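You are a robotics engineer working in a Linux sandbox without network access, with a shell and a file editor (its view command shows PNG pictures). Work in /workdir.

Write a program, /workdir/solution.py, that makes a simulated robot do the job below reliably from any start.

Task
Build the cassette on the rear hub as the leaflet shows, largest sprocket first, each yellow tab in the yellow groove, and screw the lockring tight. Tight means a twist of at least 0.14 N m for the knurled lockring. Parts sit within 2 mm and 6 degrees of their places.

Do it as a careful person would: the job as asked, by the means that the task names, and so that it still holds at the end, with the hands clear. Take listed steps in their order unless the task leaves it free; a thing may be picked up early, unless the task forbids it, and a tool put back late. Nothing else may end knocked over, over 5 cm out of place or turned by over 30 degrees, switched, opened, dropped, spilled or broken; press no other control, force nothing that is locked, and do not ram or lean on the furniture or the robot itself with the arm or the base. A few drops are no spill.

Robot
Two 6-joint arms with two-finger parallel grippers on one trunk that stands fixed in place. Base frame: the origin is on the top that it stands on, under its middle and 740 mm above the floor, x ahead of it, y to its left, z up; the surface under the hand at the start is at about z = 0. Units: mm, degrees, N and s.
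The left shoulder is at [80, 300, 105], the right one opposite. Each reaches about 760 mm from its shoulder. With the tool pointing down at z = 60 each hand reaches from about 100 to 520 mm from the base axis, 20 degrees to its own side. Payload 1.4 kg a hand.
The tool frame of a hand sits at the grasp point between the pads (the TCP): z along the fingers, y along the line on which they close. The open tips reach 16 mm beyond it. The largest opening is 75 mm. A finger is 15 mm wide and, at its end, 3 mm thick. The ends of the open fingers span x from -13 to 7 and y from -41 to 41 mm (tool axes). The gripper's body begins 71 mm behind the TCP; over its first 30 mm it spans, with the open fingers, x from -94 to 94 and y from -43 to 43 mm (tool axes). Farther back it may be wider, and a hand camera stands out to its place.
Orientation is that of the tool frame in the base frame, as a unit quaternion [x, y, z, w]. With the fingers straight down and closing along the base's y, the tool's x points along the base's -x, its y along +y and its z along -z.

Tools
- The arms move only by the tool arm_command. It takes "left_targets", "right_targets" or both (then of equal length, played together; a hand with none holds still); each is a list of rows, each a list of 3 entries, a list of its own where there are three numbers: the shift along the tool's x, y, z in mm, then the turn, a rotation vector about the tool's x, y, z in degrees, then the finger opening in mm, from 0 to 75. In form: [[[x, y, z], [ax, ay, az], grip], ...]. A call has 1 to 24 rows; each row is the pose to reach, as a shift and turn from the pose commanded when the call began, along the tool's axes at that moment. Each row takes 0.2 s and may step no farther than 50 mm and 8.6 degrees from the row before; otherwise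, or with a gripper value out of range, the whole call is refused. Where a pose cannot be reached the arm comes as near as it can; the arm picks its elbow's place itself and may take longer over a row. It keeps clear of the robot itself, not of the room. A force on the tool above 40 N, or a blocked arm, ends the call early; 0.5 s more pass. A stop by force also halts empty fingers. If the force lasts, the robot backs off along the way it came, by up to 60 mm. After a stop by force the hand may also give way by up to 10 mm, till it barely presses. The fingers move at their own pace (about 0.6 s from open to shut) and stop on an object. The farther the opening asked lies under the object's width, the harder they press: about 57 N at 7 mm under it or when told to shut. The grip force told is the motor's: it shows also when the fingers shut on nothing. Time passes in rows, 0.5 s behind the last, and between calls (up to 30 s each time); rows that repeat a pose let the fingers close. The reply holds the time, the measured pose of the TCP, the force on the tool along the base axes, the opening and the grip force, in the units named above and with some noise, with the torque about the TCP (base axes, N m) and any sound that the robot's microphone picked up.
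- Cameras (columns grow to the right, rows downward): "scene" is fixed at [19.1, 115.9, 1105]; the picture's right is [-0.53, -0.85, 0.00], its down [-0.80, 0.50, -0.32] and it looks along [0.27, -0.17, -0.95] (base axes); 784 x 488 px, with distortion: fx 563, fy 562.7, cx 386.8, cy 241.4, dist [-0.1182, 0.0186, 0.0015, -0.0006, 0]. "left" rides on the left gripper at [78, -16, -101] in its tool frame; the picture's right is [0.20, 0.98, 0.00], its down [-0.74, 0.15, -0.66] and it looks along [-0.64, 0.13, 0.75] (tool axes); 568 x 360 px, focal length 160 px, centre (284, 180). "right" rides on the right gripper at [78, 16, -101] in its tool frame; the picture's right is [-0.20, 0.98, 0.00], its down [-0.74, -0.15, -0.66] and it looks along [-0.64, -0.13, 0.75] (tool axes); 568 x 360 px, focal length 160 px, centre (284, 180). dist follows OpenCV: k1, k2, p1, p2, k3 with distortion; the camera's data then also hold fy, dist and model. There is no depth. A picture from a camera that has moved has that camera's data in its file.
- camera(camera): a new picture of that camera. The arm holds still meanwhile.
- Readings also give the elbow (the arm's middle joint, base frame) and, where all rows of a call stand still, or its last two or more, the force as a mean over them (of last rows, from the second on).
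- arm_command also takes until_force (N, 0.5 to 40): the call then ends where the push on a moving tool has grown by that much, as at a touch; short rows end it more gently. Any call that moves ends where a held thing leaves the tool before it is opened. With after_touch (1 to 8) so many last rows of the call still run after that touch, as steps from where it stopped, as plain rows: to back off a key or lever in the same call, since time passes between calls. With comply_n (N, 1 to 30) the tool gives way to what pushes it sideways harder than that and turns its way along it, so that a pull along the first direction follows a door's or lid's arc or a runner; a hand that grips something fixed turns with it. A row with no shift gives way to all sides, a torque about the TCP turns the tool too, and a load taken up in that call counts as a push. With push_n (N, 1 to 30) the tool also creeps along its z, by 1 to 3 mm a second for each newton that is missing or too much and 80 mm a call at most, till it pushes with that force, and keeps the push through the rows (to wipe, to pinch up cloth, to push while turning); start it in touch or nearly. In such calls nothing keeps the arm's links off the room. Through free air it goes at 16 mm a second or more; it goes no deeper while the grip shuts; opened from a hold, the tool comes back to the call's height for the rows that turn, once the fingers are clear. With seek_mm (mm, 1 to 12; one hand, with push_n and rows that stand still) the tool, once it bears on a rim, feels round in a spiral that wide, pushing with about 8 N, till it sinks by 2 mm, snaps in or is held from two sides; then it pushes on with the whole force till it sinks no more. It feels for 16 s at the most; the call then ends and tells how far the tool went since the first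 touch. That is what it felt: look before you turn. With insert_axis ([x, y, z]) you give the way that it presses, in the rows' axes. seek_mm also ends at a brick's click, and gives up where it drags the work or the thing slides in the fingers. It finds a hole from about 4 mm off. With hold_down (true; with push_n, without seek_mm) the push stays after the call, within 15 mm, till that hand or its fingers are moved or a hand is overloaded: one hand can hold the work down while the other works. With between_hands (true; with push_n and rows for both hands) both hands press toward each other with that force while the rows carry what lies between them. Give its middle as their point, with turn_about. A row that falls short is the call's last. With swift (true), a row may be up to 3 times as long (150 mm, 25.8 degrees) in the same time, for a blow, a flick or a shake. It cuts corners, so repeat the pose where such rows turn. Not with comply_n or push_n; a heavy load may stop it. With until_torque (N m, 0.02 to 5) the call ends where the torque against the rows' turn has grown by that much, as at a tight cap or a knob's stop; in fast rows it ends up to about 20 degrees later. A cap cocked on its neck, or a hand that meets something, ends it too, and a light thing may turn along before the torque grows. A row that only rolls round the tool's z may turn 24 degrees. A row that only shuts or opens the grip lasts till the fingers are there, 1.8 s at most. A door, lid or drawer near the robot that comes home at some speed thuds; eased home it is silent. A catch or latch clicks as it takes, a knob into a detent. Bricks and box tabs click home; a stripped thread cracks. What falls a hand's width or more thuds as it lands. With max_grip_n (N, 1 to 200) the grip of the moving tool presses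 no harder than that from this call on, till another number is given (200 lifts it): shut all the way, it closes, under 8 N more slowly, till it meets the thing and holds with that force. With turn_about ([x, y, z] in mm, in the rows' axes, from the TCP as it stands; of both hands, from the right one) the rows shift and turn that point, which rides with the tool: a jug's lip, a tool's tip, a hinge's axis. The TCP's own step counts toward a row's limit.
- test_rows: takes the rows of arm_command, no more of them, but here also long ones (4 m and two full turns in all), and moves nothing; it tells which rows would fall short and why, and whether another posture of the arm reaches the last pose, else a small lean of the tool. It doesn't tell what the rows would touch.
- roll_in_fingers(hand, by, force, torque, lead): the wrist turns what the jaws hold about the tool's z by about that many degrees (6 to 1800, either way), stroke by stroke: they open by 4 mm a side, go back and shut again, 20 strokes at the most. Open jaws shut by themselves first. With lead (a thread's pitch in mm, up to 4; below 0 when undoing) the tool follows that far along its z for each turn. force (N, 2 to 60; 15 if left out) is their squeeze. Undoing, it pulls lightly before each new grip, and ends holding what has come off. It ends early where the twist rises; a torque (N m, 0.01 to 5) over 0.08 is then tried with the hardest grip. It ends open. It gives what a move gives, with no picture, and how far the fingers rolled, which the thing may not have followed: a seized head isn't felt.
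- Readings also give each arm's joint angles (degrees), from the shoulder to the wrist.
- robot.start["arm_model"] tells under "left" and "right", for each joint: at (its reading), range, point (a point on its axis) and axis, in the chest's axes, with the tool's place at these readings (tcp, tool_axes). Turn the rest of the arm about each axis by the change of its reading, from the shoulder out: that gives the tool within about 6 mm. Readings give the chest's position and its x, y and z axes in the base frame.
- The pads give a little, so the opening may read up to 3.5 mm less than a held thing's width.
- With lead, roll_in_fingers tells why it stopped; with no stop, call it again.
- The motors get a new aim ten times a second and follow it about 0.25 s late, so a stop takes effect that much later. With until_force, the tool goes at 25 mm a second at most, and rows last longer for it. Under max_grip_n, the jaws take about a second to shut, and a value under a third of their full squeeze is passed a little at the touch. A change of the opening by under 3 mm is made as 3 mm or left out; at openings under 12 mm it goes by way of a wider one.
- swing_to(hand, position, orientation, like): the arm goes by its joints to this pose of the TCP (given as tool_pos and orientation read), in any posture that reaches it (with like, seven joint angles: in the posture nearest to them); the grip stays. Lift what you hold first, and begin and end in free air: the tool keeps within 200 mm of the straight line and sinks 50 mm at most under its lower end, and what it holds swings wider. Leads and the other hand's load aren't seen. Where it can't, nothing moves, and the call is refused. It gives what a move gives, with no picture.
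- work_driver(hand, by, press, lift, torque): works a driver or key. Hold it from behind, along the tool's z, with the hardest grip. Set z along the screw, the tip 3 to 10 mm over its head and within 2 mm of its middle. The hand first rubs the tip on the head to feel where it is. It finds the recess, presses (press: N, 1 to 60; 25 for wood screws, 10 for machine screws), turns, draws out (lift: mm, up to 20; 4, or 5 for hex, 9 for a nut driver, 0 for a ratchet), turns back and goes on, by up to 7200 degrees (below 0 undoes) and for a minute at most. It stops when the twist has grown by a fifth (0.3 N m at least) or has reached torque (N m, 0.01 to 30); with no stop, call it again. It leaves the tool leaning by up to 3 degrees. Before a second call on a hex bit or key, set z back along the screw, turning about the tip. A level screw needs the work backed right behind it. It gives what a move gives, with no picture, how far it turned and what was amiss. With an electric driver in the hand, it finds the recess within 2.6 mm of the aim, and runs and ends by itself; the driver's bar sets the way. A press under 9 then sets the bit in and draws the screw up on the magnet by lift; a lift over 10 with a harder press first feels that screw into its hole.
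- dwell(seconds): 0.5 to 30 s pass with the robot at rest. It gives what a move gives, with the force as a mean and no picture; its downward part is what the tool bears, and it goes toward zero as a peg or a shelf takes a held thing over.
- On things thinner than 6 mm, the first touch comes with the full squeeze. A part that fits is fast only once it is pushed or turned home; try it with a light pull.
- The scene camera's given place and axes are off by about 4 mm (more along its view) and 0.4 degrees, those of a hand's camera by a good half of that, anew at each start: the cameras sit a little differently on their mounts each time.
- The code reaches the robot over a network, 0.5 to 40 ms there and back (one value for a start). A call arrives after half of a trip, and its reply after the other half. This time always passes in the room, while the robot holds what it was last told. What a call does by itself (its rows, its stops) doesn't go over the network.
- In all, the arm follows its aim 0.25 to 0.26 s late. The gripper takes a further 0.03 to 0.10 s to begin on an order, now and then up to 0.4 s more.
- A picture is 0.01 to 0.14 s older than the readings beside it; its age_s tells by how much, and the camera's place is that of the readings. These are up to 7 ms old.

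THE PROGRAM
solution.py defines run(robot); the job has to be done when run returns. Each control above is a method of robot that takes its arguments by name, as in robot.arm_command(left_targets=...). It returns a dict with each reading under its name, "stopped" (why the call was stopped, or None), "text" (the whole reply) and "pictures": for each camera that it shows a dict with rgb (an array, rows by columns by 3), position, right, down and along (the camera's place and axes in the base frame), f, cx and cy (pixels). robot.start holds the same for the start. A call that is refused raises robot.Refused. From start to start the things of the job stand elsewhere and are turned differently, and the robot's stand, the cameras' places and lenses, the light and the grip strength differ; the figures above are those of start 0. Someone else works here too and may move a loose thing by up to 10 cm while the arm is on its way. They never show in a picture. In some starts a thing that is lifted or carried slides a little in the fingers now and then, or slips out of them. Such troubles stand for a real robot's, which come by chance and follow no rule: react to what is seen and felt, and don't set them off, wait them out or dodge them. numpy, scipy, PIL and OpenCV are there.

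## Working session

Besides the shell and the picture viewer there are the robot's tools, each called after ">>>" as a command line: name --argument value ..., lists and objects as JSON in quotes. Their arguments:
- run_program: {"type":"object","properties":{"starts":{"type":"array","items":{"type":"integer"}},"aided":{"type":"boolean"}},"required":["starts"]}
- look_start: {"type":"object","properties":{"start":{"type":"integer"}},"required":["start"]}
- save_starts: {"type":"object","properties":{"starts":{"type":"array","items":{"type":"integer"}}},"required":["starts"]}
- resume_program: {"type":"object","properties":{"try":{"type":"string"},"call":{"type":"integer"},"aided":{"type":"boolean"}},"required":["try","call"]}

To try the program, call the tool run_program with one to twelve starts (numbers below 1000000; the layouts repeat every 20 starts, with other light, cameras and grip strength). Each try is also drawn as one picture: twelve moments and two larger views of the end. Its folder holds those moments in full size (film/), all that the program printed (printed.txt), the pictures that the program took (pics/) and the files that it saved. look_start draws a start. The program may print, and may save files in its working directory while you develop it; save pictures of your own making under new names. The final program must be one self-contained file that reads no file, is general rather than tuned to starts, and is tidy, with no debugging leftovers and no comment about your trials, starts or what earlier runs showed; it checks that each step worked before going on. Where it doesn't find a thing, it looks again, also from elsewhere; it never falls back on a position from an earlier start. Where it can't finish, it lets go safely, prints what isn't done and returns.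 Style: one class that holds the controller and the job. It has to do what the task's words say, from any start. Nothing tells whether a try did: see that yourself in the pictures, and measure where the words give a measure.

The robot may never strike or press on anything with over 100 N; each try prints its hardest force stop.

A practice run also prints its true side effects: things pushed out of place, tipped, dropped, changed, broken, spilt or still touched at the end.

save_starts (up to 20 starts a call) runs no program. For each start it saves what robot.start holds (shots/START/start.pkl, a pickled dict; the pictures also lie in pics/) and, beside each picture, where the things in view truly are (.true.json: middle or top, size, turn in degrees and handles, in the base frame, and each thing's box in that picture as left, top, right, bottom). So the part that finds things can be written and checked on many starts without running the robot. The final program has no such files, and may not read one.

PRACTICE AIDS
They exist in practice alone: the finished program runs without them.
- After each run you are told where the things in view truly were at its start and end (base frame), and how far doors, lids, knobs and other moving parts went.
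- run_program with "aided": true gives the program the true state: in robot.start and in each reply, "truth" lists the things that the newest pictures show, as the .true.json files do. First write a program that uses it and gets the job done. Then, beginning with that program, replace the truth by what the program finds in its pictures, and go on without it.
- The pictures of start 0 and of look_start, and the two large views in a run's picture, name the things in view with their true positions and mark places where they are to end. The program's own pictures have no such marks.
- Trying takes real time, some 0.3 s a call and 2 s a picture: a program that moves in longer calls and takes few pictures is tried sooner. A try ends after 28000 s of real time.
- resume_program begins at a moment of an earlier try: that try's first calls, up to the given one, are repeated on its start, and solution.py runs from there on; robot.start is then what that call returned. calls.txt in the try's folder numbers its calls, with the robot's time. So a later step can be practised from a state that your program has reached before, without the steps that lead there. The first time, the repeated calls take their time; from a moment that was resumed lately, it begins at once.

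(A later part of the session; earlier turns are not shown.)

```bash
cd /workdir; sed -n 420,660p src/job.py; cat src/dev.py; cat src/dbg.py; cat mk.sh; cat src/y2.py
```

```text
        for height, step in (10, 20), (0, 4):
            self.watch(arm, part)
            self.go(arm, pose(z=height) @ part.M @ plan.grip, step=step)
        for _ in range(4):
            self.watch(arm, part)
            self.settle(arm, part.M, inv(plan.grip), (1.6, 1.6, within / 2, 1, 1, 2.5))
            self.jaws(arm, plan.width - 10)
            self.loosen(part, 1.5, 1.5, .25, .7, .7, 2)
            hold = self.watch(arm, part)
            self.note('gripped', part, plan, self.below(plan, hold))
            if abs(arm.width - plan.width + 1) < 3.5 and abs(self.below(plan, hold) - plan.below) < within:
                arm.held, arm.hold, arm.held_width, part.M = part, hold, arm.width, None
                return self.go(arm, pose(z=15) @ self.tool(arm), step=5)
            self.jaws(arm, plan.width + 13)
            self.loosen(part, 1, 1, .25, .3, .3, 1)
        raise Trouble('the grip was not good')

    def lay(self, arm, place):
        """Put the held part down at this place."""
        part = arm.held
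        self.travel(arm, pose(z=30) @ place @ inv(arm.hold))
        self.look(arm)
        self.go(arm, pose(z=1) @ place @ inv(arm.hold), step=4)
        self.jaws(arm, arm.width + 13)
        self.put(part, place, 3, 3, .15, .1, .1, 3)

    def withdraw(self, arm):
        """Put back what the hand holds, open it and lift it."""
        if arm.held:
            self.lay(arm, arm.held.home)
        elif arm.grip < arm.width:
            self.jaws(arm, arm.width + 13)
        tool = self.tool(arm)
        self.go(arm, raised(tool, CRUISE if self.clearance(tool) < 10 else 60), step=10)

    # Threading a part onto the splines.

    def top(self, plan):
        """The frame on top of the splines whose x points to the side that the part is tipped to."""
        return self.hub.M @ pose(az=plan.turn)

    def underside(self, plan):
        """The middle of the held part's underside, in the tool."""
        return plan.arm.hold @ plan.frame @ pose(z=-plan.part.thick)

    def over(self, plan, out, across, z, tilt, yaw=0):
        """The tool's pose that puts the held part there."""
        return self.top(plan) @ pose(out, across, z, ay=tilt) @ pose(az=yaw) @ inv(self.underside(plan))

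    def where(self, plan):
        return six(inv(self.top(plan)) @ self.tool(plan.arm) @ self.underside(plan))

    def guide(self, plan, keys, step=1.5):
        return self.follow(plan.arm, chain([self.over(plan, *key) for key in keys], step, 2), free=False)

    def press(self, plan, *keys):
        """Lead the held part through these places (out, across, z, tilt, yaw) while it bears inwards and down with these forces."""
        arm, q, path = plan.arm, plan.arm.q, []
        for *place, inwards, down in keys:
            q = solve(arm, self.over(plan, *place), q, offset=arm.offset)[0]
            lever = np.degrees(forward(arm, q + arm.offset, self.underside(plan))[1][:3]) / 1000
            path.append(q - self.top(plan)[:3, :3] @ [inwards, 0, down] @ lever / STIFFNESS)
        return self.play(arm, path, free=False)

    def hook(self, plan, side):
        """Lower the tipped part with its bore's low side outside the splines, pull it against them, sweep it
        sideways till the teeth mesh, and level it. Tells whether it then stays centred."""
        arm, tilt, k = plan.arm, plan.tilt, plan.tilt / 20
        q = solve(arm, self.over(plan, 2.3 + 1.2 * k, 2.5 * side, 4 * k, tilt), arm.q, offset=arm.offset)[0] + arm.offset
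        lift = np.eye(6)[1] / forward(arm, q, self.underside(plan))[1][2, 1]
        start = forward(arm, q + 4 * lift, self.underside(plan))[0]
        self.go(arm, start @ inv(self.underside(plan)), step=4)
        self.look(arm, self.hub)
        below = self.below(plan, arm.hold)
        self.settle(arm, start, self.underside(plan), (1, .8, 2, 2, 2, 1))
        self.play(arm, [arm.q - lift * (self.where(plan)[2] - 2.5 * k) * n / 4 for n in range(1, 5)], free=False)
        self.press(plan, *np.linspace((*self.where(plan)[:2], 3.5 * k, tilt, 0, 0, 1), (2 * k, 2.5 * side, 3.5 * k, tilt, 0, 3, 1.7), 4))
        self.press(plan, *[(1.5 * k, v * side, 3 * k, tilt, 1.5 * (-1) ** (n // 2), 3, 1.7) for n, v in enumerate(np.linspace(2, -2.5, 10))])
        self.press(plan, *[(k, v * side, 2 * k, tilt, yaw, 3, 1.7) for v, yaw in zip((-1.5, -.5, .5, 1.5, 1, .5, 0), (1.5, 1.5, -1.5, -1.5, 1, 1, 0))])
        if plan.wide:
            end = np.clip(4.6 + 1.8 * below, 5.5, 8)
            self.press(plan, *np.linspace((k, 0, k, tilt, 0, 2.5, 1.7), (0, 0, below - .7, end, 0, 2.5, 1.7), 7))
        else:
            self.press(plan, *np.linspace((k, 0, k, tilt, 0, 2.5, 1.7), (0, 0, -2, 0, 0, 1.5, 1.7), 7), (0, 0, -4, 0, 0, 0, 2), (0, 0, -5, 0, 0, 0, 2))
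        self.look(arm, self.hub)
        out, across, z, roll, tilt, _ = self.where(plan)
        self.note('hooked', plan.part, self.where(plan), 'p%.1f %.1f' % (below, self.below(plan, arm.hold)))
        return z < 2.2 and abs(out) < .9 and abs(across) < 1.6 and abs(roll) < 4 and tilt < 9 if plan.wide else z < -2

    def bring(self, plan):
        """Carry the held part over the hub and look at both."""
        arm = plan.arm
        self.travel(arm, self.over(plan, 0, 0, 32, 0))
        self.go(arm, self.over(plan, 0, 0, 28, plan.tilt))
        if not any(self.hub in self.look(arm, self.hub).found for _ in range(2)):
            raise Trouble('the hub was not where it had been seen')
        self.go(arm, self.over(plan, plan.tilt / 20, 0, 14, plan.tilt), step=10)

    def mount(self, plan):
        arm, part = plan.arm, plan.part
        self.bring(plan)
        for side in (1, -1, 1, -1):
            if self.hook(plan, side):
                break
            out, across, z, _, tilt, _ = self.where(plan)
            self.guide(plan, [(out, across, z, tilt), (out, across, 5, tilt), (2, across, 8, plan.tilt)], 3)
        else:
            raise Trouble('its teeth did not mesh')
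        floor = part.seat - part.thick + self.below(plan, arm.hold)
        _, across, z, *_ = self.where(plan)
        if not plan.wide and floor < z - 3:
            self.go(arm, self.over(plan, 0, across, floor + 1, 0), step=4, free=False)
        self.jaws(arm, arm.width + 9)
        self.go(arm, raised(self.tool(arm), self.hub.M[2, 3] + 22), step=8)
        part.last = self.hub.M
        if not self.seated(self.look(arm, self.hub), part):
            raise Trouble('it did not slide home')

    def seated(self, view, part):
        """Whether the picture shows the part in its place on the hub; if so, it joins the stack."""
        self.put(part, self.hub.M @ pose(z=part.seat), .2, .2, .2, .1, .1, 1, like=self.hub)
        fit = search(view, inv(view.pose) @ part.M, self.in_sight(view, part), spread(.4, .4, 2, 1, 1, 1.5))
        self.note('released', part, fit)
        if fit.score > .53 and abs(fit.step[2]) < 1.8:
            self.stack.append(part)
        else:
            part.M = None
        return part in self.stack

    # Screwing the lockring.

    def set_on(self, plan):
        """Set the lockring flat on its thread."""
        arm, ring = plan.arm, plan.part
        self.bring(plan)
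        self.look(arm, self.hub)
        self.settle(arm, self.top(plan) @ pose(z=12), self.underside(plan), (.5, .5, 2, 1, 1, 5))
        self.press(plan, *np.linspace((0, 0, 11, 0, 0, 0, 0), (0, 0, 7, 0, 0, 0, 1), 5))
        self.jaws(arm, plan.width + 12)
        ring.last, ring.seat = self.hub.M, THREAD_START
        if not self.seated(self.look(arm, self.hub), ring):
            raise Trouble('it did not sit on its thread')
        return arm

    def strokes(self, arm, ring):
        """The tool's poses, from the lockring's top, along the widest clockwise stroke that the arm can make."""
        middle = bearing(apply(inv(self.hub.M), arm.points[0]))
        for swing, lean in product((42, 36, 30, 24, 18), range(14, 37, 2)):
            poses = [pose(az=middle + a) @ hand(lean, 3, 0, -5.5) for a in np.arange(swing, -swing - 1, -6)]
            if self.reaches(arm, *(self.hub.M @ pose(z=z) @ M for M in (poses[0], poses[-1]) for z in (ring.seat, THREAD_END))):
                return poses
        raise Trouble('the arm cannot turn it')

    def screw(self, arm, ring):
        """Turn the lockring stroke by stroke till it bears on the cassette, and tighten it."""
        poses, turned = self.strokes(arm, ring), 0
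        swing = 6 * (len(poses) - 1)
        self.note('strokes', ring, swing, round(180 - tilt_of(poses[0])))
        self.follow(arm, [pose(z=ring.seat) @ self.hub.M @ M for M in poses[len(poses) // 2::-1]])
        while turned < 12 * 360:
            self.look(arm, ring)
            ring.seat = max(THREAD_END, ring.M[2, 3] - self.hub.M[2, 3])
            path = [self.hub.M @ pose(z=ring.seat) @ M for M in poses]
            self.settle(arm, path[0], np.eye(4), (2.5, 2.5, 1, 2, 2, 4)) if (abs(gap(path[0], self.tool(arm))[:3]) > (2.5, 2.5, 1)).any() else 0
            near = ring.seat < THREAD_END + 1
            twist = self.twist(arm) if near else 0
            self.note('stroke', ring, turned, twist)
            if twist > TIGHT:
                return self.jaws(arm, 2 * ring.radius + 12)
            self.jaws(arm, 0, 20)
            whole = self.follow(arm, path[1:], until_torque=.15)
            self.jaws(arm, 2 * ring.radius + 12)
            self.follow(arm, path[-2::-1] if whole else chain([self.tool(arm), path[0]], 5, 6))
            turned += swing
            ring.M = pose(z=-swing / 400 * whole) @ ring.M
            self.loosen(ring, 0, 0, .2, 0, 0, 0)
        raise Trouble('it did not get tight')

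    def twist(self, arm):
        """Grip the lockring hard and wind up the wrist; tells the twist that the lockring withstands."""
        self.jaws(arm, 0)
        before = arm.torque[2]
        for _ in range(2):
            self.command(arm, [arm.aim + np.eye(6)[5] * 1.7])
        twist = arm.torque[2] - before
        self.command(arm, [arm.motors])
        return twist

    # The job.

    def fetch(self, part):
        if part.M is None:
            x, y = getattr(part, 'last', self.hub.M)[:2, 3]
            places = [(x - 40, y)] + [(self.hub.M[0, 3] + dx, self.hub.M[1, 3] + dy) for dx in (30, -60) for dy in (-190, 190, -300, 300)]
            if not self.survey([part], places, 80):
                raise Trouble('lost')
        plan = self.plan(part)
        self.note('plan', part, plan)
        self.pick(plan)
        return plan

    def build(self):
        self.find_all()
        self.proceed()

    def proceed(self):
        for part in self.parts[len(self.stack):]:
            seat = (self.stack[-1].seat if self.stack else SHOULDER) + part.thick
            if part.kind == 'spacer':
                spacers = [other for other in self.parts if other.kind == 'spacer' and other not in self.stack]
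                part = min(spacers, key=lambda other: -other.M[1, 3] if other.M is not None else 1e9)
            part.seat = seat
            for _ in range(4):
                try:
                    plan = self.fetch(part)
                    if part.kind == 'lockring':
                        self.screw(self.set_on(plan), part)
                    else:
                        self.mount(plan)
                    break
                except Trouble as trouble:
                    print(trouble)
                    for arm in self.arms:
                        self.withdraw(arm)
                    if str(trouble) in ('lost', 'it did not slide home', 'it did not get tight'):
                        raise
            else:
                raise Trouble('gave up')
        for arm in self.arms:
            self.withdraw(arm)
            self.park(arm)

    def note(self, *what):
        pass

class Counted:
    def __init__(s,r,n=0): s.r=r; s.n=n; s.start=r.start; s.Refused=r.Refused; s.last=r.start; s.truth={}; s.calls=[]
    def __getattr__(s,k):
        f=getattr(s.r,k)
        def g(**kw):
            s.n+=1
            if s.n>4000: raise RuntimeError('too many calls')
            r=f(**kw)
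            if k not in('camera','test_rows'):
                s.last=r
                if 'out of reach' in r['text']: print('  SHORT',s.n,[l for l in r['text'].split('\n') if 'out of reach' in l][0][50:200])
                if r['stopped']: print(' STOP',s.n,r['stopped'].split('): ')[-1][:34],end=';')
            t=r.get('truth')
            if t: s.truth=t
            return r
        return g
def flat(x): return ' '.join('%.1f'%v for v in np.ravel(x))
class Dev(Cassette):
    verbose=0; mute=('start','down','test')
    def __init__(s,robot):
        s.log=[]; s.moves=[]; s.fits=[]; super().__init__(robot)
    def true(s,t):
        T=s.robot.truth; T=T.get('things',[]) if isinstance(T,dict) else T
        T=[x for x in T if x['name'].startswith(truename(t))]
        if t.kind=='spacer' or t.kind=='lockring': T=sorted(T,key=lambda x:-x['centre'][2])[:1]
        return [(x['centre'],x['yaw'],x['tilt']) for x in T]
    def command(s,arm,aims,**o):
        q=arm.motors; r=super().command(arm,aims,**o); s.moves.append((s.robot.n,arm.side,q,np.array(aims),arm.motors,arm.width,s.robot.last[arm.side+'_ft_force'],arm.torque)); return r
    def note(s,what,a,*m):
        n=s.robot.n
        if what=='picture':
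            s.fits=[]; v=m[0]
            s.log.append(dict(n=n,tag='',side=a.side,rgb=v.image.astype(np.uint8),free=v.free>.5,pose0=v.pose,q=a.q,motors=a.motors,offset0=a.offset,mount=a.mount,width=a.width,truth=s.robot.truth,fits=s.fits))
        elif what=='looked':
            s.log[-1].update(pose=m[0].pose,offset=a.offset,held=a.held and a.held.name,hold=a.held and a.hold,things=[(t.name,t.M) for t in s.things],stack=[(t.name,t.seat) for t in s.stack],doubt=np.sqrt(np.diag(s.doubt)))
            if s.verbose: print('  look',n,len(s.log)-1,a.side[0],flat(gap(m[0].pose,s.log[-1]['pose0'])),'|',*['%s %.2f/%.0f'%(k[:3],f['score'],f['surprise']) for k,f in s.fits])
        elif what=='fit': s.fits.append((a.name,{k:v for k,v in vars(m[0]).items()}))
        elif what=='held':
            s.fits.append(('held',vars(m[0]))); s.fits.append(('slid',vars(m[1])))
        elif what=='candidate':
            if s.verbose>1 and m[1].score>.45: print('   cand',a.name[:3],flat(m[0][:2,3]),'%.2f %.2f'%(m[1].score,m[2]))
        elif what=='plan':
            p=m[0]; print('#%d'%n,a.name[:2],'%s%d,%d'%(p.arm.side[0],p.lean,p.at),end=';'); s.save('%d'%n)
        elif what=='gripped':
            p=m[0]; s.log[-1]['tag']='grip '+a.name[:3]; print(' g %.1f p%.1f'%(p.arm.width-p.width,m[1]),end=';')
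        elif what=='released':
            s.log[-1]['tag']='rel '+a.name[:3]; t=s.true(a); want=140.8+a.seat-(a.thick/2 if a.kind!='lockring' else 5.85)
            print(' rel',len(s.log)-1,'%.2f %.1f'%(m[0].score,m[0].step[2]),'' if t and abs(t[0][0][2]-want)<1.2 else 'TRUE %s want %.1f'%(t,want))
        elif what=='stroke':
            if m[1] or s.verbose: print(' stroke',m[0],'z%.1f'%a.seat,'T%.2f'%m[1],s.true(a)[:1] if m[1]>.2 or s.verbose else '',end=';')
        elif what in s.mute: pass
        else: print(' '+what,*[flat(x) if isinstance(x,np.ndarray) else x for x in m],end=';')
    def check(s,a):
        t=s.true(a)
        if t and abs(t[0][0][2]-(140.8+a.seat-a.thick/2))>1.6: raise Trouble('not seated')
    def dump(s):
        for e in s.log:
            if e['rgb'].ndim==3: e['rgb']=cv2.imencode('.png',e['rgb'])[1]; e['free']=np.packbits(e['free'])
        pickle.dump(dict(log=s.log,moves=s.moves,arms=[{k:v for k,v in vars(a).items() if k!='held'} for a in s.arms]),open('log.pkl','wb'))
    def save(s,tag):
        d={k:x for k,x in vars(s).items() if k not in('robot','log','moves','fits')}
        class P(pickle.Pickler):
            def persistent_id(_,o):
                if isinstance(o,Bag):
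                    if id(o) not in ids: ids[id(o)]=len(bags); bags.append(o)
                    return ids[id(o)]
        ids={};bags=[]
        with open('ck_%s.pkl'%tag,'wb') as f:
            P(f).dump((d,s.robot.n)); k=0
            while k<len(bags): P(f).dump(vars(bags[k])); k+=1
def resume(robot,run,tag,start='*'):
    bags={}
    class U(pickle.Unpickler):
        def persistent_load(_,k): return bags.setdefault(k,Bag())
    with open(glob.glob('/workdir/runs/%03d_start%s/ck_%s.pkl'%(run,start,tag))[0],'rb') as f:
        d,n=U(f).load(); k=0
        while k<len(bags): vars(bags[k]).update(U(f).load()); k+=1
    c=Dev.__new__(Dev); vars(c).update(d); c.robot=Counted(robot,n); c.log=[]; c.moves=[]; c.fits=[]; return c
def loadlog(run,start='*'):
    D=pickle.load(open(glob.glob('/workdir/runs/%03d_start%s/log.pkl'%(run,start))[0],'rb'))
    for e in D['log']: e['rgb']=cv2.imdecode(e['rgb'],1); e['free']=np.unpackbits(e['free']).reshape(360,568)
    return D
import contextlib, sys, traceback
@contextlib.contextmanager
def logged():
    out=sys.stdout; f=sys.stdout=open('log.txt','w',buffering=1)
    try: yield
    except Trouble as e: print('TROUBLE',e)
    except Exception: traceback.print_exc(file=f)
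    finally:
        sys.stdout=out; f.close(); print(open('log.txt').read()[-120:])
import pickle, json, glob, time
np.set_printoptions(suppress=True,linewidth=200,precision=2)
def draw(v,M,mod,sc=4,pad=40,gamma=1,im=None):
    im=cv2.resize((255*(v.image/255)**gamma).astype(np.uint8),None,fx=sc,fy=sc,interpolation=cv2.INTER_CUBIC)
    u0=outline(v,M,mod)[1]; fr=sample(v.free,u0[None])[0]>.99; uv=(u0+.5)*sc-.5
    for u,f in zip(uv.clip(-9999,9999),fr): cv2.circle(im,tuple(int(round(k)) for k in u),1,(255,0,255) if f else (0,120,255),-1)
    a=np.maximum(uv.min(0).astype(int)-pad,0); b=np.maximum(uv.max(0).astype(int)+pad,a+10)
    return im[a[1]:b[1],a[0]:b[0]]
def mont(ims,cols,out='tmp/a.png'):
    H=max(i.shape[0] for i in ims);W=max(i.shape[1] for i in ims)
    ims=[cv2.copyMakeBorder(i,0,H-i.shape[0],0,W-i.shape[1],0) for i in ims]
    while len(ims)%cols: ims.append(ims[0]*0)
    cv2.imwrite(out,np.vstack([np.hstack(ims[i:i+cols]) for i in range(0,len(ims),cols)])[:,:,::-1])
def picfile(p):
    d=json.load(open(p[:-4]+'.json')); d['rgb']=cv2.imread(p)[:,:,::-1].copy(); return d
NAME={28:'twenty eight',26:'twenty six',24:'twenty four',22:'twenty two',20:'twenty tooth',18:'eighteen',16:'sixteen',14:'fourteen',12:'twelve'}
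def truename(t): return NAME[int(t.name[:2])] if t.kind=='sprocket' else dict(spacer='cassette spacer',lockring='knurled',hub='rear hub')[t.kind]
def logview(e):
    im=sharpened(e['rgb'].astype(np.float32))
    return Bag(image=im,log=np.log(cv2.GaussianBlur(im,(0,0),.6)+12),free=e['free'].astype(np.float32),f=159.7,c=np.array([283.5,179.5]),pose=e['pose'])
def model(n): return sprocket(int(n[:2]),4.3 if n[:2]=='12' else 1.8) if n[0].isdigit() else spacer() if n=='spacer' else lockring() if n=='lockring' else hub()
cd /workdir; cat src/vis.py src/job.py src/dbg.py src/dev.py > tmp/lib3.py; cat tmp/lib3.py src/$1.py > solution.py; python -c "import ast;ast.parse(open('solution.py').read())"
def run(robot):
    with logged():
        c=Dev(Counted(robot))
        try: c.build(); print('DONE')
        finally: c.dump()
```

```bash
cd /workdir; ls runs | tail -20; cat tmp/l.py tmp/h.py tmp/f.py tmp/s.py tmp/land.py; cat src/y9.py
```

```text
042_start3
042_start5
043_start1
043_start3
043_start4
043_start6
044_start4
045_start4
046_start4
047_start4
048_start4
049_start4
050_start0
050_start1
050_start13
050_start18
050_start2
050_start5
050_start6
050_start9
import sys; sys.path.insert(0,'tmp')
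from lib3 import *
# l.py run start a:b  -> moves and looks by call number
D=loadlog(int(sys.argv[1]),sys.argv[2]); a,b=map(int,sys.argv[3].split(':')); out=[]
for n,side,q0,aims,q,w,F,T in D['moves']:
    if a<=n<b: out.append((n,'%d %s rows%d q %s | aim-q %s w%.1f F %s'%(n,side[0],len(aims),flat(q),flat(aims[-1]-q),w,flat(F))))
for i,e in enumerate(D['log']):
    if a<=e['n']<b: out.append((e['n'],'%d LOOK %d d %s | %s'%(e['n'],i,flat(gap(e['pose'],e['pose0'])),' '.join('%s %.2f/%.0f'%(k[:4],f['score'],f['surprise']) for k,f in e['fits']))))
for n,s in sorted(out): print(s)
import sys,re; sys.path.insert(0,'tmp')
from lib3 import *
# h.py run starts [wide|od]: stages of each hook in the dip frame
for s in sys.argv[2].split(','):
    D=loadlog(int(sys.argv[1]),s); L=D['log']; A={x['side']:Bag(**x) for x in D['arms']}; Mv=D['moves']
    plans=[(int(a),b,c,int(d)) for a,b,c,d in re.findall(r'#(\d+) (\w\w) ([lr]\d+),(-?\d+)',open(glob.glob('runs/%03d_start%s/log.txt'%(int(sys.argv[1]),s))[0]).read())]
    for k in range(3,len(Mv)-3):
        if [len(m[3]) for m in Mv[k:k+3]]!=[4,10,7]: continue
        n,side=Mv[k][:2]; e=[e for e in L if e['n']<n][-1]; nx=[e for e in L if e['n']>n]
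        if not e['held'] or not nx or not nx[0]['held']: continue
        p=[p for p in plans if p[0]<n][-1]; wide=p[1].isdigit() and int(p[1])>=18
        if wide!=(sys.argv[3]=='wide'): continue
        H=e['things'][0][1]; th=4.3 if e['held'][:2]=='12' else 2.5 if e['held']=='spacer' else 1.8
        dip=min((-100,-62,-20,20,62,100),key=lambda a:abs(a-p[3])) if p[1]!='sp' else wrap(bearing(A[side].points[0]-H[:3,3])-yaw_of(H))
        f=lambda q,e:(inv(e['things'][0][1]@pose(az=dip))@forward(A[side],q+e['offset'],e['hold']@pose(z=-th))[0])[:3,3]
        print('%2s'%s,n,p[1],p[2],'%4d'%p[3],*['%4.1f %4.1f %4.1f |'%tuple(f(Mv[j][4],e)) for j in range(k-2,k+4)],'=> %4.1f %4.1f %4.1f'%tuple(f(nx[0]['q'],nx[0])))
import sys; sys.path.insert(0,'tmp')
from lib3 import *
# f.py run start a:b (call numbers): looks with their fits
L=loadlog(int(sys.argv[1]),sys.argv[2])['log']; a,b=map(int,sys.argv[3].split(':'))
for i,e in enumerate(L):
    if a<=e['n']<b and 'pose' in e: print(i,'#%d'%e['n'],e['side'][0],e['tag'],flat(gap(e['pose'],e['pose0'])),'|',*['%s %.2f/%.0f'%(k[:2],f['score'],f['surprise']) for k,f in e['fits']])
import sys; sys.path.insert(0,'tmp')
from lib3 import *
# s.py run start idx,idx|a:b|tagprefix [scale] [box] [cols]
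L=loadlog(int(sys.argv[1]),sys.argv[2])['log']; A=sys.argv[3:]
ids=range(*map(int,A[0].split(':'))) if ':' in A[0] else [i for i,e in enumerate(L) if e['tag'].startswith(A[0])] if A[0][0].isalpha() else [int(i) for i in A[0].split(',')]
sc=float(A[1]) if len(A)>1 else 2; b=[int(x) for x in (A[2] if len(A)>2 else '170,50,400,240').split(',')]
ims=[]
for i in ids:
    if i>=len(L): break
    im=cv2.resize(L[i]['rgb'][b[1]:b[3],b[0]:b[2]],None,fx=sc,fy=sc,interpolation=cv2.INTER_CUBIC); im=(255*(im/255)**.75).astype(np.uint8); cv2.putText(im,'%d %s'%(i,L[i]['tag']),(3,14),0,.5,(255,0,255),1); ims.append(im)
mont(ims,int(A[3]) if len(A)>3 else 4)
import numpy as np,cv2,sys
G=2.0  # tangential clearance deg
def tooth(a,extra):
    a=abs((a+180)%360-180); return (a<15+extra)|((abs((a+20)%40-20)<10+extra)&(a>20))
A,R=np.meshgrid(np.arange(0,360,.5),np.r_[16.12,16.4,16.9,17.42,17.8,18.4,19.2,20,21]); m=(R>17.4)|tooth(A,0); A,R=A[m],R[m]
def rest(x,y,tilt,low,yaw=0):
    u,v=R*np.cos(np.radians(A+yaw-low)),R*np.sin(np.radians(A+yaw-low)); t=np.radians(tilt)
    X,Y=x+u*np.cos(t),y+v; r=np.hypot(X,Y); o=(r<15.8)|((r<17.1)&~tooth(np.degrees(np.arctan2(Y,X))+low,G))
    return (u[o]*np.sin(t)).max() if o.any() else -9
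ims=[]; xs=np.arange(-.5,6,.1); ys=np.arange(-4.5,4.51,.1)
for tilt,low,yaw in ((20,20,0),(20,20,1.5),(20,62,0),(20,100,0),(20,0,0),(20,40,0),(20,80,0),(20,180,0)):
    Z=np.array([[rest(x,y,tilt,low,yaw) for y in ys] for x in xs])/np.sin(np.radians(tilt))/17
    im=cv2.applyColorMap(((Z.clip(-.3,1.1)+.3)/1.4*255).astype(np.uint8),cv2.COLORMAP_TURBO); im=cv2.resize(im,None,fx=5,fy=5,interpolation=0)
    for k in range(5,65,10): cv2.line(im,(0,k*5+2),(8,k*5+2),(255,255,255)); cv2.putText(im,str(k//10),(10,k*5+8),0,.4,(255,255,255))
    for k in range(5,90,10): cv2.line(im,(k*5+2,315),(k*5+2,325),(255,255,255))
    cv2.putText(im,'t%d low%d yaw%g'%(tilt,low,yaw),(90,14),0,.5,(255,255,255)); ims.append(cv2.copyMakeBorder(im,2,2,2,2,0))
cv2.imwrite('tmp/a.png',np.vstack([np.hstack(ims[:4]),np.hstack(ims[4:])]))
class T(Dev):
    def tr(s,a):
        c,y,t=s.true(a)[0]; return '(%s y%d t%d)'%(' '.join('%d'%round(v) for v in np.array(c)-s.H),y+90,t)
    def lead(s,plan,*keys):
        arm, q, path = plan.arm, plan.arm.q, []
        for out, across, z, tilt, yaw, *force in keys:
            q = solve(arm, s.over(plan, out, across, z, tilt, yaw), q, offset=arm.offset)[0]
            lever = np.degrees(forward(arm, q + arm.offset, s.underside(plan))[1][:3]) / 1000
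            path.append(q - s.top(plan)[:3, :3] @ force @ lever / STIFFNESS)
        return s.play(arm, path, free=False)
    def trial(s,plan,sd,D,P,W):
        arm, tilt = plan.arm, plan.tilt
        q = solve(arm, s.over(plan, 3.5, 2.5*sd, 4, tilt), arm.q, offset=arm.offset)[0] + arm.offset
        lift = np.eye(6)[1] / forward(arm, q, s.underside(plan))[1][2, 1]
        start = forward(arm, q + 4 * lift, s.underside(plan))[0]
        s.go(arm, start @ inv(s.underside(plan)), step=4)
        s.look(arm, s.hub)
        s.settle(arm, start, s.underside(plan), (1, .8, 2, 2, 2, 1))
        s.play(arm, [arm.q - lift * (s.where(plan)[2] - 2.5) * k / 4 for k in range(1, 5)], free=False)
        w=s.where(plan); print('s%d D%g P%g W%g'%(sd,D,P,W),'dn',flat(w[:3]),end=' ')
        s.lead(plan, *np.linspace((w[0],w[1],3.5,tilt,0,0,0,1),(2,2.5*sd,3.5,tilt,0,P,0,D),4))
        print('| pull',flat(s.where(plan)[:3]),end=' ')
        s.lead(plan, *[(1.5,v*sd,3,tilt,W*(-1)**(k//2),P,0,D) for k,v in enumerate(np.linspace(2,-2.5,10))])
        print('| sw',flat(s.where(plan)[:3]),end=' ')
        s.lead(plan, *[(1,v*sd,2,tilt,W*(-1)**(k//2)*(k<6),P,0,D) for k,v in enumerate((-1.5,-.5,.5,1.5,1,.5,0))])
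        s.look(arm, s.hub)
        print('| bk',flat(s.where(plan)),end=' ')
        s.lead(plan, *np.linspace((1,0,1,tilt,0,2.5,0,D),(0,0,0,7,0,2,0,D),7))
        s.look(arm, s.hub)
        print('| lev',flat(s.where(plan)),s.tr(plan.part),'p%.1f'%s.below(plan,arm.hold))
        out, aside, z, roll, tilt, _=s.where(plan)
        s.guide(plan, [(out, aside, z, tilt), (out, aside, 5, tilt), (2, aside, 8, plan.tilt)], 3)
def run(robot):
    c=T(Counted(robot))
    try:
        c.find_all(); H=c.hub.M; c.H=np.array([50*round(H[0,3]/50)+.3,50*round((H[1,3]+130)/50)-130-.2,141.7])
        part=c.parts[0]; part.seat=SHOULDER+1.8; plan=c.fetch(part); arm=plan.arm
        c.travel(arm, c.over(plan, 0, 0, 32, plan.tilt)); c.look(arm, c.hub); c.go(arm, c.over(plan, 1, 0, 14, plan.tilt), step=10); print('dip',plan.turn)
        for sd,D,P,W in ((1,1.5,3,1.5),(-1,1.5,3,1.5),(1,2.5,3,0),(-1,2.5,3,0),(1,2.5,4,2.5),(-1,2.5,4,2.5)): c.trial(plan,sd,D,P,W)
    except Trouble as e: print('TROUBLE',e)
    finally: c.dump()
```

```bash
cd /workdir; sh mk.sh y2; python tmp/h.py 50 0,1,2,5,6,13,18,9 wide; python tmp/h.py 50 0,1,2,5,6,13,18,9 od
```

```text
 0 53 28 l32   20  3.5  2.3  8.7 |  3.8  2.3  1.3 | -0.9 -0.2 -0.1 | -1.1 -0.6 -0.1 | -1.1 -0.4 -0.9 | -3.3 -0.3 -0.7 | => -0.7  0.4  0.0
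 0 129 26 r14  -60  3.0  3.2  9.2 |  3.2  2.2  3.0 | -0.0  0.7  1.6 | -0.2  0.1  1.2 |  0.3  0.4 -0.5 | -2.0  0.2 -0.2 | => -0.2  0.1  1.0
 0 458 24 r16  -60  2.8  3.0  7.4 |  3.2  2.4  3.2 |  0.6  2.8  2.9 | -0.2  0.1 -0.1 | -0.4  0.2  0.4 | -1.5  0.3 -0.0 | =>  0.9  0.0  0.6
 0 469 24 r16  -60  4.3 -2.2  6.5 |  3.4 -2.5  3.5 |  0.2  0.2  2.0 | -0.2  0.4  0.7 | -0.0  0.3 -0.2 | -0.5  0.2 -0.1 | =>  1.7 -0.0  0.4
 0 481 24 r16  -60  3.6  3.2  9.4 |  3.5  2.6  3.0 |  0.7  2.2  2.3 |  0.1  0.3 -0.2 |  0.2  0.3  0.1 | -0.8  0.4 -0.3 | =>  1.2 -0.1  0.5
 0 492 24 r16  -60  2.8 -1.4  6.3 |  2.7 -1.4  5.4 |  0.2 -0.8  3.9 | -1.1  0.5  2.5 | -1.0  0.5  0.9 | -1.8  0.1 -0.3 | => -0.0  0.0  0.4
 0 567 22 r14  -60  4.0  2.5  7.2 |  4.1  1.9  2.5 |  0.6  0.5 -0.1 |  0.2  0.1 -0.7 |  0.4  0.3 -0.2 | -2.1  0.2 -0.0 | => -0.2 -0.0  0.8
 0 749 20 r20  -60  3.7  3.2  6.8 |  4.0  2.4  1.7 |  0.3  0.9  1.1 | -0.5  0.3 -1.0 |  0.3  0.8 -0.6 | -1.2  0.6 -1.6 | =>  1.2  0.0 -0.2
 0 760 20 r20  -60  4.3 -2.3  8.0 |  3.7 -3.4  2.3 | -1.1  0.3  1.0 | -1.1  0.2 -0.7 | -1.3 -0.1 -0.9 | -2.0  0.2 -0.9 | =>  1.3 -0.0 -0.2
 0 771 20 r20  -60  4.5  3.2  8.3 |  4.7  2.7  1.8 |  0.2  1.0  0.1 | -0.2  0.3 -1.1 | -0.2  0.6 -1.1 | -1.1  0.3 -1.4 | =>  1.0 -0.1 -0.2
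 1 62 28 l16   20  4.6  2.6  7.9 |  4.6  3.5  3.1 |  1.6  2.2  2.6 | -1.4 -2.5  1.7 | -1.3 -1.8  0.9 | -2.0 -2.1 -0.4 | => -0.7 -1.0  1.3
 1 128 26 r14  -20  4.0  2.3  8.9 |  3.8  1.3  4.7 |  0.6  0.8  2.0 | -0.5  0.5  0.9 | -0.7  0.9  1.2 | -1.0  0.9 -0.7 | => -0.4  0.3  0.5
 1 197 24 l16   20  4.1  2.7  6.3 |  4.1  3.1  3.8 | -0.1 -0.6  0.6 |  0.1 -1.1 -0.6 |  0.2 -0.8 -1.2 | -2.0 -1.1 -1.4 | =>  0.1 -0.4  0.5
 1 259 22 r14  -20  2.8  2.9  7.7 |  2.5  1.8  1.6 | -0.4  1.6  0.9 |  0.2  0.8 -0.3 | -0.4  1.4 -0.1 | -2.4  1.7 -0.5 | =>  3.4 -8.1  7.7
 1 288 22 r14  -20  3.3 -7.2 10.1 |  3.6 -8.4  8.0 |  1.4 -7.6  7.7 |  1.5 -6.7  7.2 |  1.4 -7.0  7.1 |  0.6 -5.9  5.6 | =>  1.9 -7.7  9.4
 1 317 22 r14  -20  3.0 -5.1 12.2 |  2.8 -6.5 11.5 | -0.1 -6.2  9.2 |  0.6 -1.3  6.1 | -0.4 -2.3  6.7 | -1.3  6.2  7.2 | =>  1.2  1.5 10.1
 2 68 28 l14   20  3.7  2.9  6.7 |  3.6  3.7  2.9 |  0.5  1.5  2.2 | -0.1 -0.9  1.8 | -1.0 -0.5  1.1 | -1.6 -0.8 -0.6 | => -0.4 -0.2  0.8
 2 176 26 r14  -20  4.0  2.9  6.9 |  3.9  2.4  2.1 |  0.4  1.1  0.1 |  0.3  1.0 -0.7 |  0.3  1.0  0.2 | -1.9  1.2 -1.3 | => -0.6  0.3  0.9
 2 251 24 l14   20  5.3  3.0  8.1 |  4.9  3.7  1.8 |  0.0 -0.0  1.6 | -0.9 -1.0  1.2 | -1.0 -0.2 -0.0 | -1.5 -0.4 -1.2 | => -0.1  0.1  0.6
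 2 316 22 r14  -20  2.5  2.5  7.6 |  2.9  1.8  3.8 |  0.3  1.4  1.1 |  0.1  0.5  0.8 | -0.1  1.1  1.6 | -1.9  0.7 -1.2 | => -0.2  0.4  1.3
 2 387 20 l14  -60  2.8  1.5  6.7 |  2.1  0.7  3.9 | -0.5  3.6  4.5 | -4.9 -1.7  5.6 | -5.1  0.7  6.2 | -5.5  1.2  1.0 | => -6.1  1.2  2.2
 2 397 20 l14  -60  3.3 -3.1  7.9 |  2.7 -3.2  1.6 |  1.4 -1.6  0.7 |  1.0  0.4 -0.8 |  1.0 -0.6 -1.2 | -0.2  0.4 -0.3 | => -0.1 -0.4  0.4
 2 466 18 r14  -20  2.8  2.3  7.3 |  2.7  1.9  1.2 | -0.3  2.0  0.5 | -0.6  1.6 -0.9 | -0.3  1.6 -0.5 | -2.2  1.9 -1.7 | =>  0.6  0.1  0.5
 5 55 28 l24   20  2.4  2.3  6.3 |  2.7  3.2  2.6 | -0.8  1.5  2.5 | -1.8 -1.6  1.9 | -2.6 -1.1  0.2 | -3.2 -1.0 -2.0 | => -0.4  0.1 -0.3
 5 142 26 r14  -60  2.0  2.4  7.4 |  2.2  1.7  4.2 | -1.3  0.4  0.7 | -1.5 -0.2 -0.9 | -0.9  0.2 -0.2 | -3.0  0.6 -0.2 | => -0.0  0.1  0.8
 6 71 28 l24   20  4.3  2.1  7.5 |  4.6  3.1  0.7 | -0.3 -0.2 -0.1 | -0.2 -0.6 -0.6 | -0.4 -0.4 -1.7 | -2.5 -0.9 -3.5 | => -0.5  0.0 -0.4
 6 135 26 r14  -60  3.6  2.9  7.6 |  3.7  2.4  2.6 | -0.0  0.5  1.9 | -0.1 -0.1  0.2 | -0.1  0.0  0.3 | -1.0  0.4  0.2 | =>  0.9  0.1  0.6
 6 146 26 r14  -60  3.1 -1.5  8.1 |  2.5 -1.3  2.7 | -0.1 -0.1  0.5 | -0.1  0.1  0.3 |  0.0 -0.5 -0.4 | -2.1  0.1  0.0 | => -0.3  0.1  0.9
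13 112 28 r22  -60  4.8  3.8  9.0 |  4.5  2.3  3.7 |  0.6 -0.0  2.4 |  0.8 -0.6  0.5 |  0.8 -0.3  0.7 |  0.8 -0.3 -0.4 | =>  1.1 -0.6  0.2
13 127 28 r22  -60  3.5 -2.2  7.3 |  3.4 -2.6  3.1 |  0.3 -0.1  0.4 |  0.2  0.2  0.6 |  0.3 -0.1  0.4 |  0.2  0.4 -0.3 | =>  1.3 -0.1  0.2
13 139 28 r22  -60  3.8  3.6  7.4 |  3.6  2.5  3.0 |  0.5  0.5  2.4 |  0.8 -0.3  0.2 |  0.7  0.1  0.3 |  0.6  0.2  0.1 | =>  1.0 -0.1  0.3
13 150 28 r22  -60  5.1 -1.7  8.3 |  4.1 -2.4  4.0 |  0.0  0.1  1.9 | -0.1 -0.1  0.5 | -0.0 -0.2  0.4 | -0.5  0.2  0.1 | =>  0.7 -0.0  0.3
18 52 28 l14   20  2.8  2.5  7.5 |  2.4  3.8  5.1 | -0.6  2.5  3.3 | -1.6 -1.3  3.6 | -2.2 -1.0  0.3 | -3.0 -1.4 -1.0 | => -0.4 -0.6  1.4
18 116 26 r14  -20  4.6  2.8  7.7 |  4.4  1.9  3.5 |  1.2  0.1  0.5 |  1.3 -0.2 -0.2 |  1.2 -0.1 -0.4 |  0.3  0.0 -0.8 | =>  1.4 -0.1 -0.0
18 128 26 r14  -20  3.5 -2.7  8.1 |  3.5 -3.3  3.5 |  1.3 -2.7  1.9 |  0.5 -0.1  1.5 |  0.5 -0.4  1.2 | -0.2 -0.8 -0.5 | =>  1.1 -1.4 -0.3
18 140 26 r14  -20  2.7  3.9  6.2 |  2.4  3.7  4.7 | -0.3  0.9  1.8 | -1.5  0.6  2.0 | -1.5  0.9  1.4 | -2.1  1.0 -0.2 | =>  0.1  0.1  0.3
18 205 24 l14   20  4.5  2.2  8.4 |  4.3  3.4  2.3 |  1.4  2.7  1.4 | -1.1 -0.8  0.7 | -1.1 -0.5 -0.1 | -1.8 -0.4 -1.3 | =>  0.1  0.3  0.6
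18 283 22 r14  -20  4.4  2.2  8.0 |  4.3  0.9  3.8 |  0.8  0.5 -0.3 |  0.8  0.3 -0.5 |  0.8  0.4 -0.1 | -0.1  0.6 -0.8 | =>  1.5  0.1  0.2
18 299 22 r14  -20  4.2 -2.4  7.8 |  3.8 -3.3  3.1 |  1.3 -2.8  3.4 |  0.4  0.1  2.0 |  0.6 -0.0  1.3 | -0.1 -0.3 -0.8 | =>  1.2 -0.6  0.1
18 310 22 r14  -20  4.7  3.0  8.8 |  4.0  2.5  3.4 |  0.9  0.6  2.0 |  1.1  0.4  0.0 |  0.9  0.5  0.2 |  0.4  0.8 -0.1 | =>  1.6  0.2  0.2
18 322 22 r14  -20  3.4 -2.4  8.4 |  2.4 -2.6  3.5 |  1.0 -2.3  3.7 |  0.3  0.1  1.3 |  0.5 -0.1  0.8 | -0.5 -0.5 -0.6 | =>  1.1 -0.9 -0.1
18 364 22 r14  -20  4.3  2.8  6.0 |  4.5  1.5  1.9 |  1.1  0.6  1.5 |  1.1  0.3 -0.5 |  1.1  0.5 -0.2 |  0.3  0.2 -1.0 | =>  1.5  0.0 -0.0
18 376 22 r14  -20  3.5 -2.1  7.4 |  3.3 -3.0  3.9 |  0.9 -2.5  4.1 | -0.0 -0.0  1.7 |  0.1 -0.2  1.3 | -0.5 -0.5 -0.2 | =>  1.2 -1.0 -0.1
18 389 22 r14  -20  5.3  2.2  8.4 |  5.3  1.8  2.7 |  0.7  0.5  0.5 |  0.8  0.3 -0.3 |  1.1  0.3 -0.1 |  0.4  0.4 -0.9 | =>  1.7 -0.1  0.1
18 401 22 r14  -20  4.3 -2.6  7.2 |  3.9 -2.6  3.3 |  1.0  0.2  0.1 |  0.7  0.5  0.1 |  0.6  0.2 -0.1 |  0.2  0.5 -0.6 | =>  1.7 -0.0  0.1
18 440 22 r14  -20  3.5  2.6  7.3 |  3.1  1.1  4.1 | -0.8  0.8  3.2 | -0.5 -0.0  1.2 | -1.0  0.3  1.4 | -1.5  0.4 -0.5 | => -0.0  0.1  0.2
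18 501 20 l14   20  3.1  2.3  7.9 |  3.1  2.1  0.9 | -1.0 -0.9  1.4 | -1.7 -1.5  0.1 | -1.8 -1.0 -0.4 | -2.6 -1.3 -1.9 | => -0.1 -0.4  0.6
18 559 18 r14   60  3.4  2.1  8.4 |  2.6  2.2  1.6 |  1.6 -0.6  1.1 |  1.4 -1.4  1.2 |  1.4  0.2 -1.8 | -0.3 -0.7  0.2 | => -0.3  0.3  0.6
 9 62 28 l16   20  5.1  2.4  5.3 |  4.1  2.5  4.1 |  0.3 -0.8 -0.1 |  0.1 -1.4 -0.2 |  0.3 -1.1 -0.7 | -0.6 -0.7 -1.2 | =>  1.0 -0.3 -0.1
 9 73 28 l16   20  3.7 -2.6  7.9 |  3.8 -2.9  2.1 | -0.2 -2.1  0.3 | -0.0 -1.7  0.1 | -0.2 -1.9  0.3 | -1.0 -1.6 -0.3 | =>  0.5 -0.2 -0.1
 9 151 26 r14  -20  5.0  2.8  8.7 |  4.6  2.6  3.5 |  0.7  2.3  1.8 | -0.6  0.6  0.7 | -1.0  0.8  0.4 | -1.4  1.2 -1.8 | =>  0.1  0.0 -0.1
 9 246 24 l16   20  2.4  1.4  6.4 |  1.5  1.9  4.7 | -0.2  1.5  1.7 | -0.3 -0.6  1.1 | -0.5 -0.0  0.8 | -2.0 -0.5 -1.7 | =>  0.1 -0.2  0.0
 0 87 sp r14   40  4.5  2.6  6.9 |  4.1  2.1  1.8 |  1.4  2.3  0.6 |  0.5 -1.5 -0.7 |  0.5  0.3 -0.6 |  1.1 -1.3 -6.9 | =>  0.4 -0.0 -6.6
 0 158 sp r14   40  3.3  4.2  6.4 |  2.8  4.2  0.7 |  1.8  3.3  1.0 | -0.2  0.0  1.7 | -0.1  1.1 -2.3 |  0.4 -0.3 -6.9 | => -0.1 -0.1 -6.1
 0 538 sp r14   40  3.1  4.1  8.1 |  1.8  3.6  2.3 |  1.1  2.3  2.0 |  0.1 -0.5  2.2 |  0.0  0.9 -1.6 |  0.6 -0.9 -8.3 | => -0.1  0.0 -7.8
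 0 597 sp r20   10  4.3  3.2  6.6 |  4.0  3.3  1.6 |  2.2  1.6 -0.6 | -0.7 -1.4 -2.4 | -0.3  0.8 -1.4 |  0.2 -0.7 -7.4 | => -0.3  0.1 -6.7
 1 90 sp l16  -20  3.4  1.2  6.4 |  2.4  0.8  1.6 |  0.2  0.9 -3.8 | -0.1 -2.7 -4.0 | -0.1  0.5 -3.4 |  1.5 -1.9 -9.0 | =>  0.7  0.2 -8.3
 1 158 sp l14  -40  2.4  2.7  5.8 |  1.4  2.6  1.9 |  1.1  1.3 -1.2 | -0.3 -1.3 -4.2 | -0.0  1.1 -1.0 |  1.1 -0.8 -9.8 | =>  0.2 -0.0 -9.2
 1 228 sp l14  -40  2.1  2.0  5.5 |  0.8  1.2  0.3 | -0.5  1.0 -4.6 | -0.4 -2.4 -0.6 | -0.6  0.4 -4.0 |  0.1 -1.9 -10.6 | => -0.4 -0.0 -9.8
 2 97 sp l14   10  2.5  1.6  7.4 |  2.0  1.1  6.5 | -4.4  3.5  5.0 | -5.8 -1.9  4.5 | -6.4  0.7  3.3 | -5.6 -0.9 -0.2 | => -6.4  0.8  0.3
 2 108 sp l14   10  3.0 -1.8  7.6 |  2.6 -1.9  5.7 | -1.8 -2.9  3.5 | -1.9 -0.1  3.4 | -2.1 -2.1  3.1 | -1.9  0.4 -0.9 | => -2.2 -2.6 -0.1
 2 119 sp l14   10  3.6  2.3  7.9 |  3.2  2.1  5.8 | -0.5  0.3  2.8 | -2.8 -3.4  4.0 | -4.9 -0.2  4.3 | -4.9 -2.4 -0.5 | => -5.6 -1.6  0.2
 2 132 sp l14   10  4.0 -3.2  6.7 |  3.9 -2.3  6.4 |  0.6 -1.8  1.8 | -0.2  1.4  2.2 | -0.3 -1.3 -0.7 |  0.5  1.0 -3.6 | => -0.0  0.1 -3.2
 2 206 sp l14  -30  4.0  3.7  6.6 |  3.5  3.4  5.7 | -4.5  2.7  5.4 | -7.4 -0.7  3.1 | -6.5  1.5  3.9 | -6.0 -0.0 -0.8 | => -6.4  0.8  0.0
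 2 218 sp l14  -30  3.4 -2.5  6.5 |  3.0 -1.7  4.2 |  0.4 -1.2  1.4 | -0.6  2.1  2.0 | -0.5  0.2 -1.0 |  0.6  1.5 -6.3 | => -0.2  0.1 -5.7
 2 278 sp l14  -40  2.7  3.3  5.7 |  2.3  2.6  3.4 | -0.4  0.4  0.9 | -1.3 -1.6 -4.9 | -1.5  1.0 -2.6 |  0.1 -0.6 -7.8 | => -0.4  0.1 -6.9
 2 355 sp l20  -10  3.3  1.8  6.8 |  2.6  2.0  0.5 |  1.2  2.8 -0.1 | -1.3 -2.9 -1.5 | -0.9 -0.2 -2.4 | -0.2 -2.2 -9.3 | => -0.4  0.2 -8.1
 2 435 sp l14  -40  3.4  2.2  7.3 |  2.4  2.7  1.4 |  1.8  3.3  1.2 |  1.1  0.4  1.5 | -0.6  0.3 -4.6 |  0.1 -1.7 -13.6 | => -0.8  0.4 -9.3
 5 86 sp r14   40  3.5  1.8  7.9 |  2.9  1.4  1.8 |  0.5  1.2  1.8 | -0.3 -2.0  1.7 | -0.0  0.3 -2.3 |  0.2 -1.6 -6.1 | => -0.2 -0.1 -5.7
 5 170 sp r14   40  4.3  4.4  6.2 |  3.9  3.5  0.2 |  2.0  1.7  1.3 | -0.0 -1.4 -1.8 | -0.0  0.9 -1.2 |  0.9 -1.0 -9.0 | =>  0.1 -0.1 -8.7
 6 103 sp r14   40  4.1  2.4  6.1 |  3.7  2.9  3.0 |  2.3  1.9  1.6 |  0.9 -1.7  0.8 |  0.7  0.3 -3.7 |  1.0 -1.0 -8.0 | =>  1.6 -0.6 -5.0
 6 178 sp r14   40  3.9  1.8  5.2 |  2.8  1.6  4.2 | -0.3 -0.4  0.2 | -0.4 -2.0 -0.2 | -0.3  1.1 -1.7 |  0.6 -1.3 -6.2 | => -0.3 -0.4 -5.4
18 87 sp l14    0  2.9  1.0  6.5 |  2.9  0.5  4.9 |  1.5  2.1 -0.1 | -0.3 -2.6 -0.2 |  0.0  0.4 -1.5 |  1.1 -1.8 -7.0 | =>  0.0  0.3 -5.9
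18 173 sp l14  -40  3.2  0.7  7.3 |  2.9  1.1  5.0 |  2.8  2.0 -0.9 | -0.8 -2.7 -0.2 | -0.8 -0.2 -0.4 |  0.3 -1.8 -6.9 | => -0.4  0.3 -6.3
18 237 sp l14  -40  4.1  2.7  6.8 |  3.5  2.8  2.3 |  2.1  2.1  2.6 | -6.4 -0.3  4.0 | -7.1  1.9  3.5 | -6.9 -0.1 -1.1 | => -7.5  1.0 -0.0
18 248 sp l14  -40  3.6 -2.6  5.9 |  2.9 -2.6  1.4 |  2.1 -1.7 -0.7 | -0.9  2.1 -1.0 | -1.1 -0.5 -3.7 |  0.1  1.6 -8.1 | => -0.1 -0.0 -7.6
18 467 sp r20   10  3.3  2.6  6.7 |  2.7  2.1  3.4 | -0.0  2.3  0.3 | -0.2 -1.8 -0.6 | -0.8  0.4 -1.0 |  0.5 -0.5 -7.1 | => -0.1 -0.1 -6.8
18 529 sp r14   40  3.4  2.0  6.8 |  2.5  1.9  5.5 | -0.7  0.6 -0.4 | -0.7 -2.1 -0.7 | -1.0  0.5 -0.9 |  0.2 -0.5 -6.4 | => -0.1  0.1 -5.7
18 591 sp r14   20  3.7  2.2  7.5 |  3.1  2.6  5.4 | -2.6  3.5  3.5 | -6.4 -2.0  5.2 | -6.3  0.6  4.0 | -4.0 -0.8 -0.6 | => -4.5  1.3 -0.4
18 602 sp r14   20  3.5 -1.3  7.7 |  3.0 -0.6  5.3 | -3.5 -2.8  4.1 | -4.6  0.2  3.7 | -4.5 -1.3  3.7 | -4.3  0.4 -0.7 | => -4.7 -1.6 -0.4
18 613 sp r14   20  3.3  2.3  7.4 |  2.9  2.0  5.1 | -5.6  4.1  4.7 | -7.5 -2.1  3.1 | -7.6  1.3  3.4 | -4.3 -1.0 -0.9 | => -4.7  0.9 -0.2
18 623 sp r14   20  4.4 -3.9  6.2 |  4.0 -3.6  4.8 | -1.1 -1.6  3.7 | -2.0  3.1  3.5 | -1.5  1.1  3.3 | -1.5  3.3 -0.2 | => -1.8  2.6 -0.3
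18 654 sp r14   10  3.1  2.8  6.8 |  2.5  2.6  5.5 |  1.5  2.2 -0.6 | -0.4 -1.5  0.9 | -0.5  0.5 -0.2 |  0.2 -0.3 -4.0 | => -0.0  0.1 -3.9
18 686 16 l14  -20  4.0  3.6  7.4 |  3.0  4.3  1.3 |  1.0  1.3  1.6 | -1.0 -1.3 -1.5 | -0.2  0.2 -1.8 |  0.0 -0.2 -7.6 | => -0.7 -0.1 -6.6
 9 101 sp l14  -20  4.3  0.6  5.8 |  4.0  0.4  3.0 |  0.9  1.2  0.3 | -0.8 -3.3 -2.6 | -0.5 -0.4 -4.0 |  0.7 -3.3 -10.9 | =>  0.3  0.1 -10.7
 9 183 sp l16  -40  3.9  0.7  7.3 |  3.1  0.8  0.0 |  2.6  2.5  0.2 | -0.8 -3.0 -0.9 | -0.5 -0.1 -2.7 |  0.3 -2.3 -9.8 | => -0.2  0.1 -9.9
 9 278 sp l16  -40  3.0  1.5  7.0 |  1.8  1.4 -0.8 | -1.1  0.1 -3.1 | -1.1 -0.8 -2.0 | -1.0  1.6 -2.0 | -0.0 -0.6 -10.2 | =>  0.3  0.2 -6.8
```

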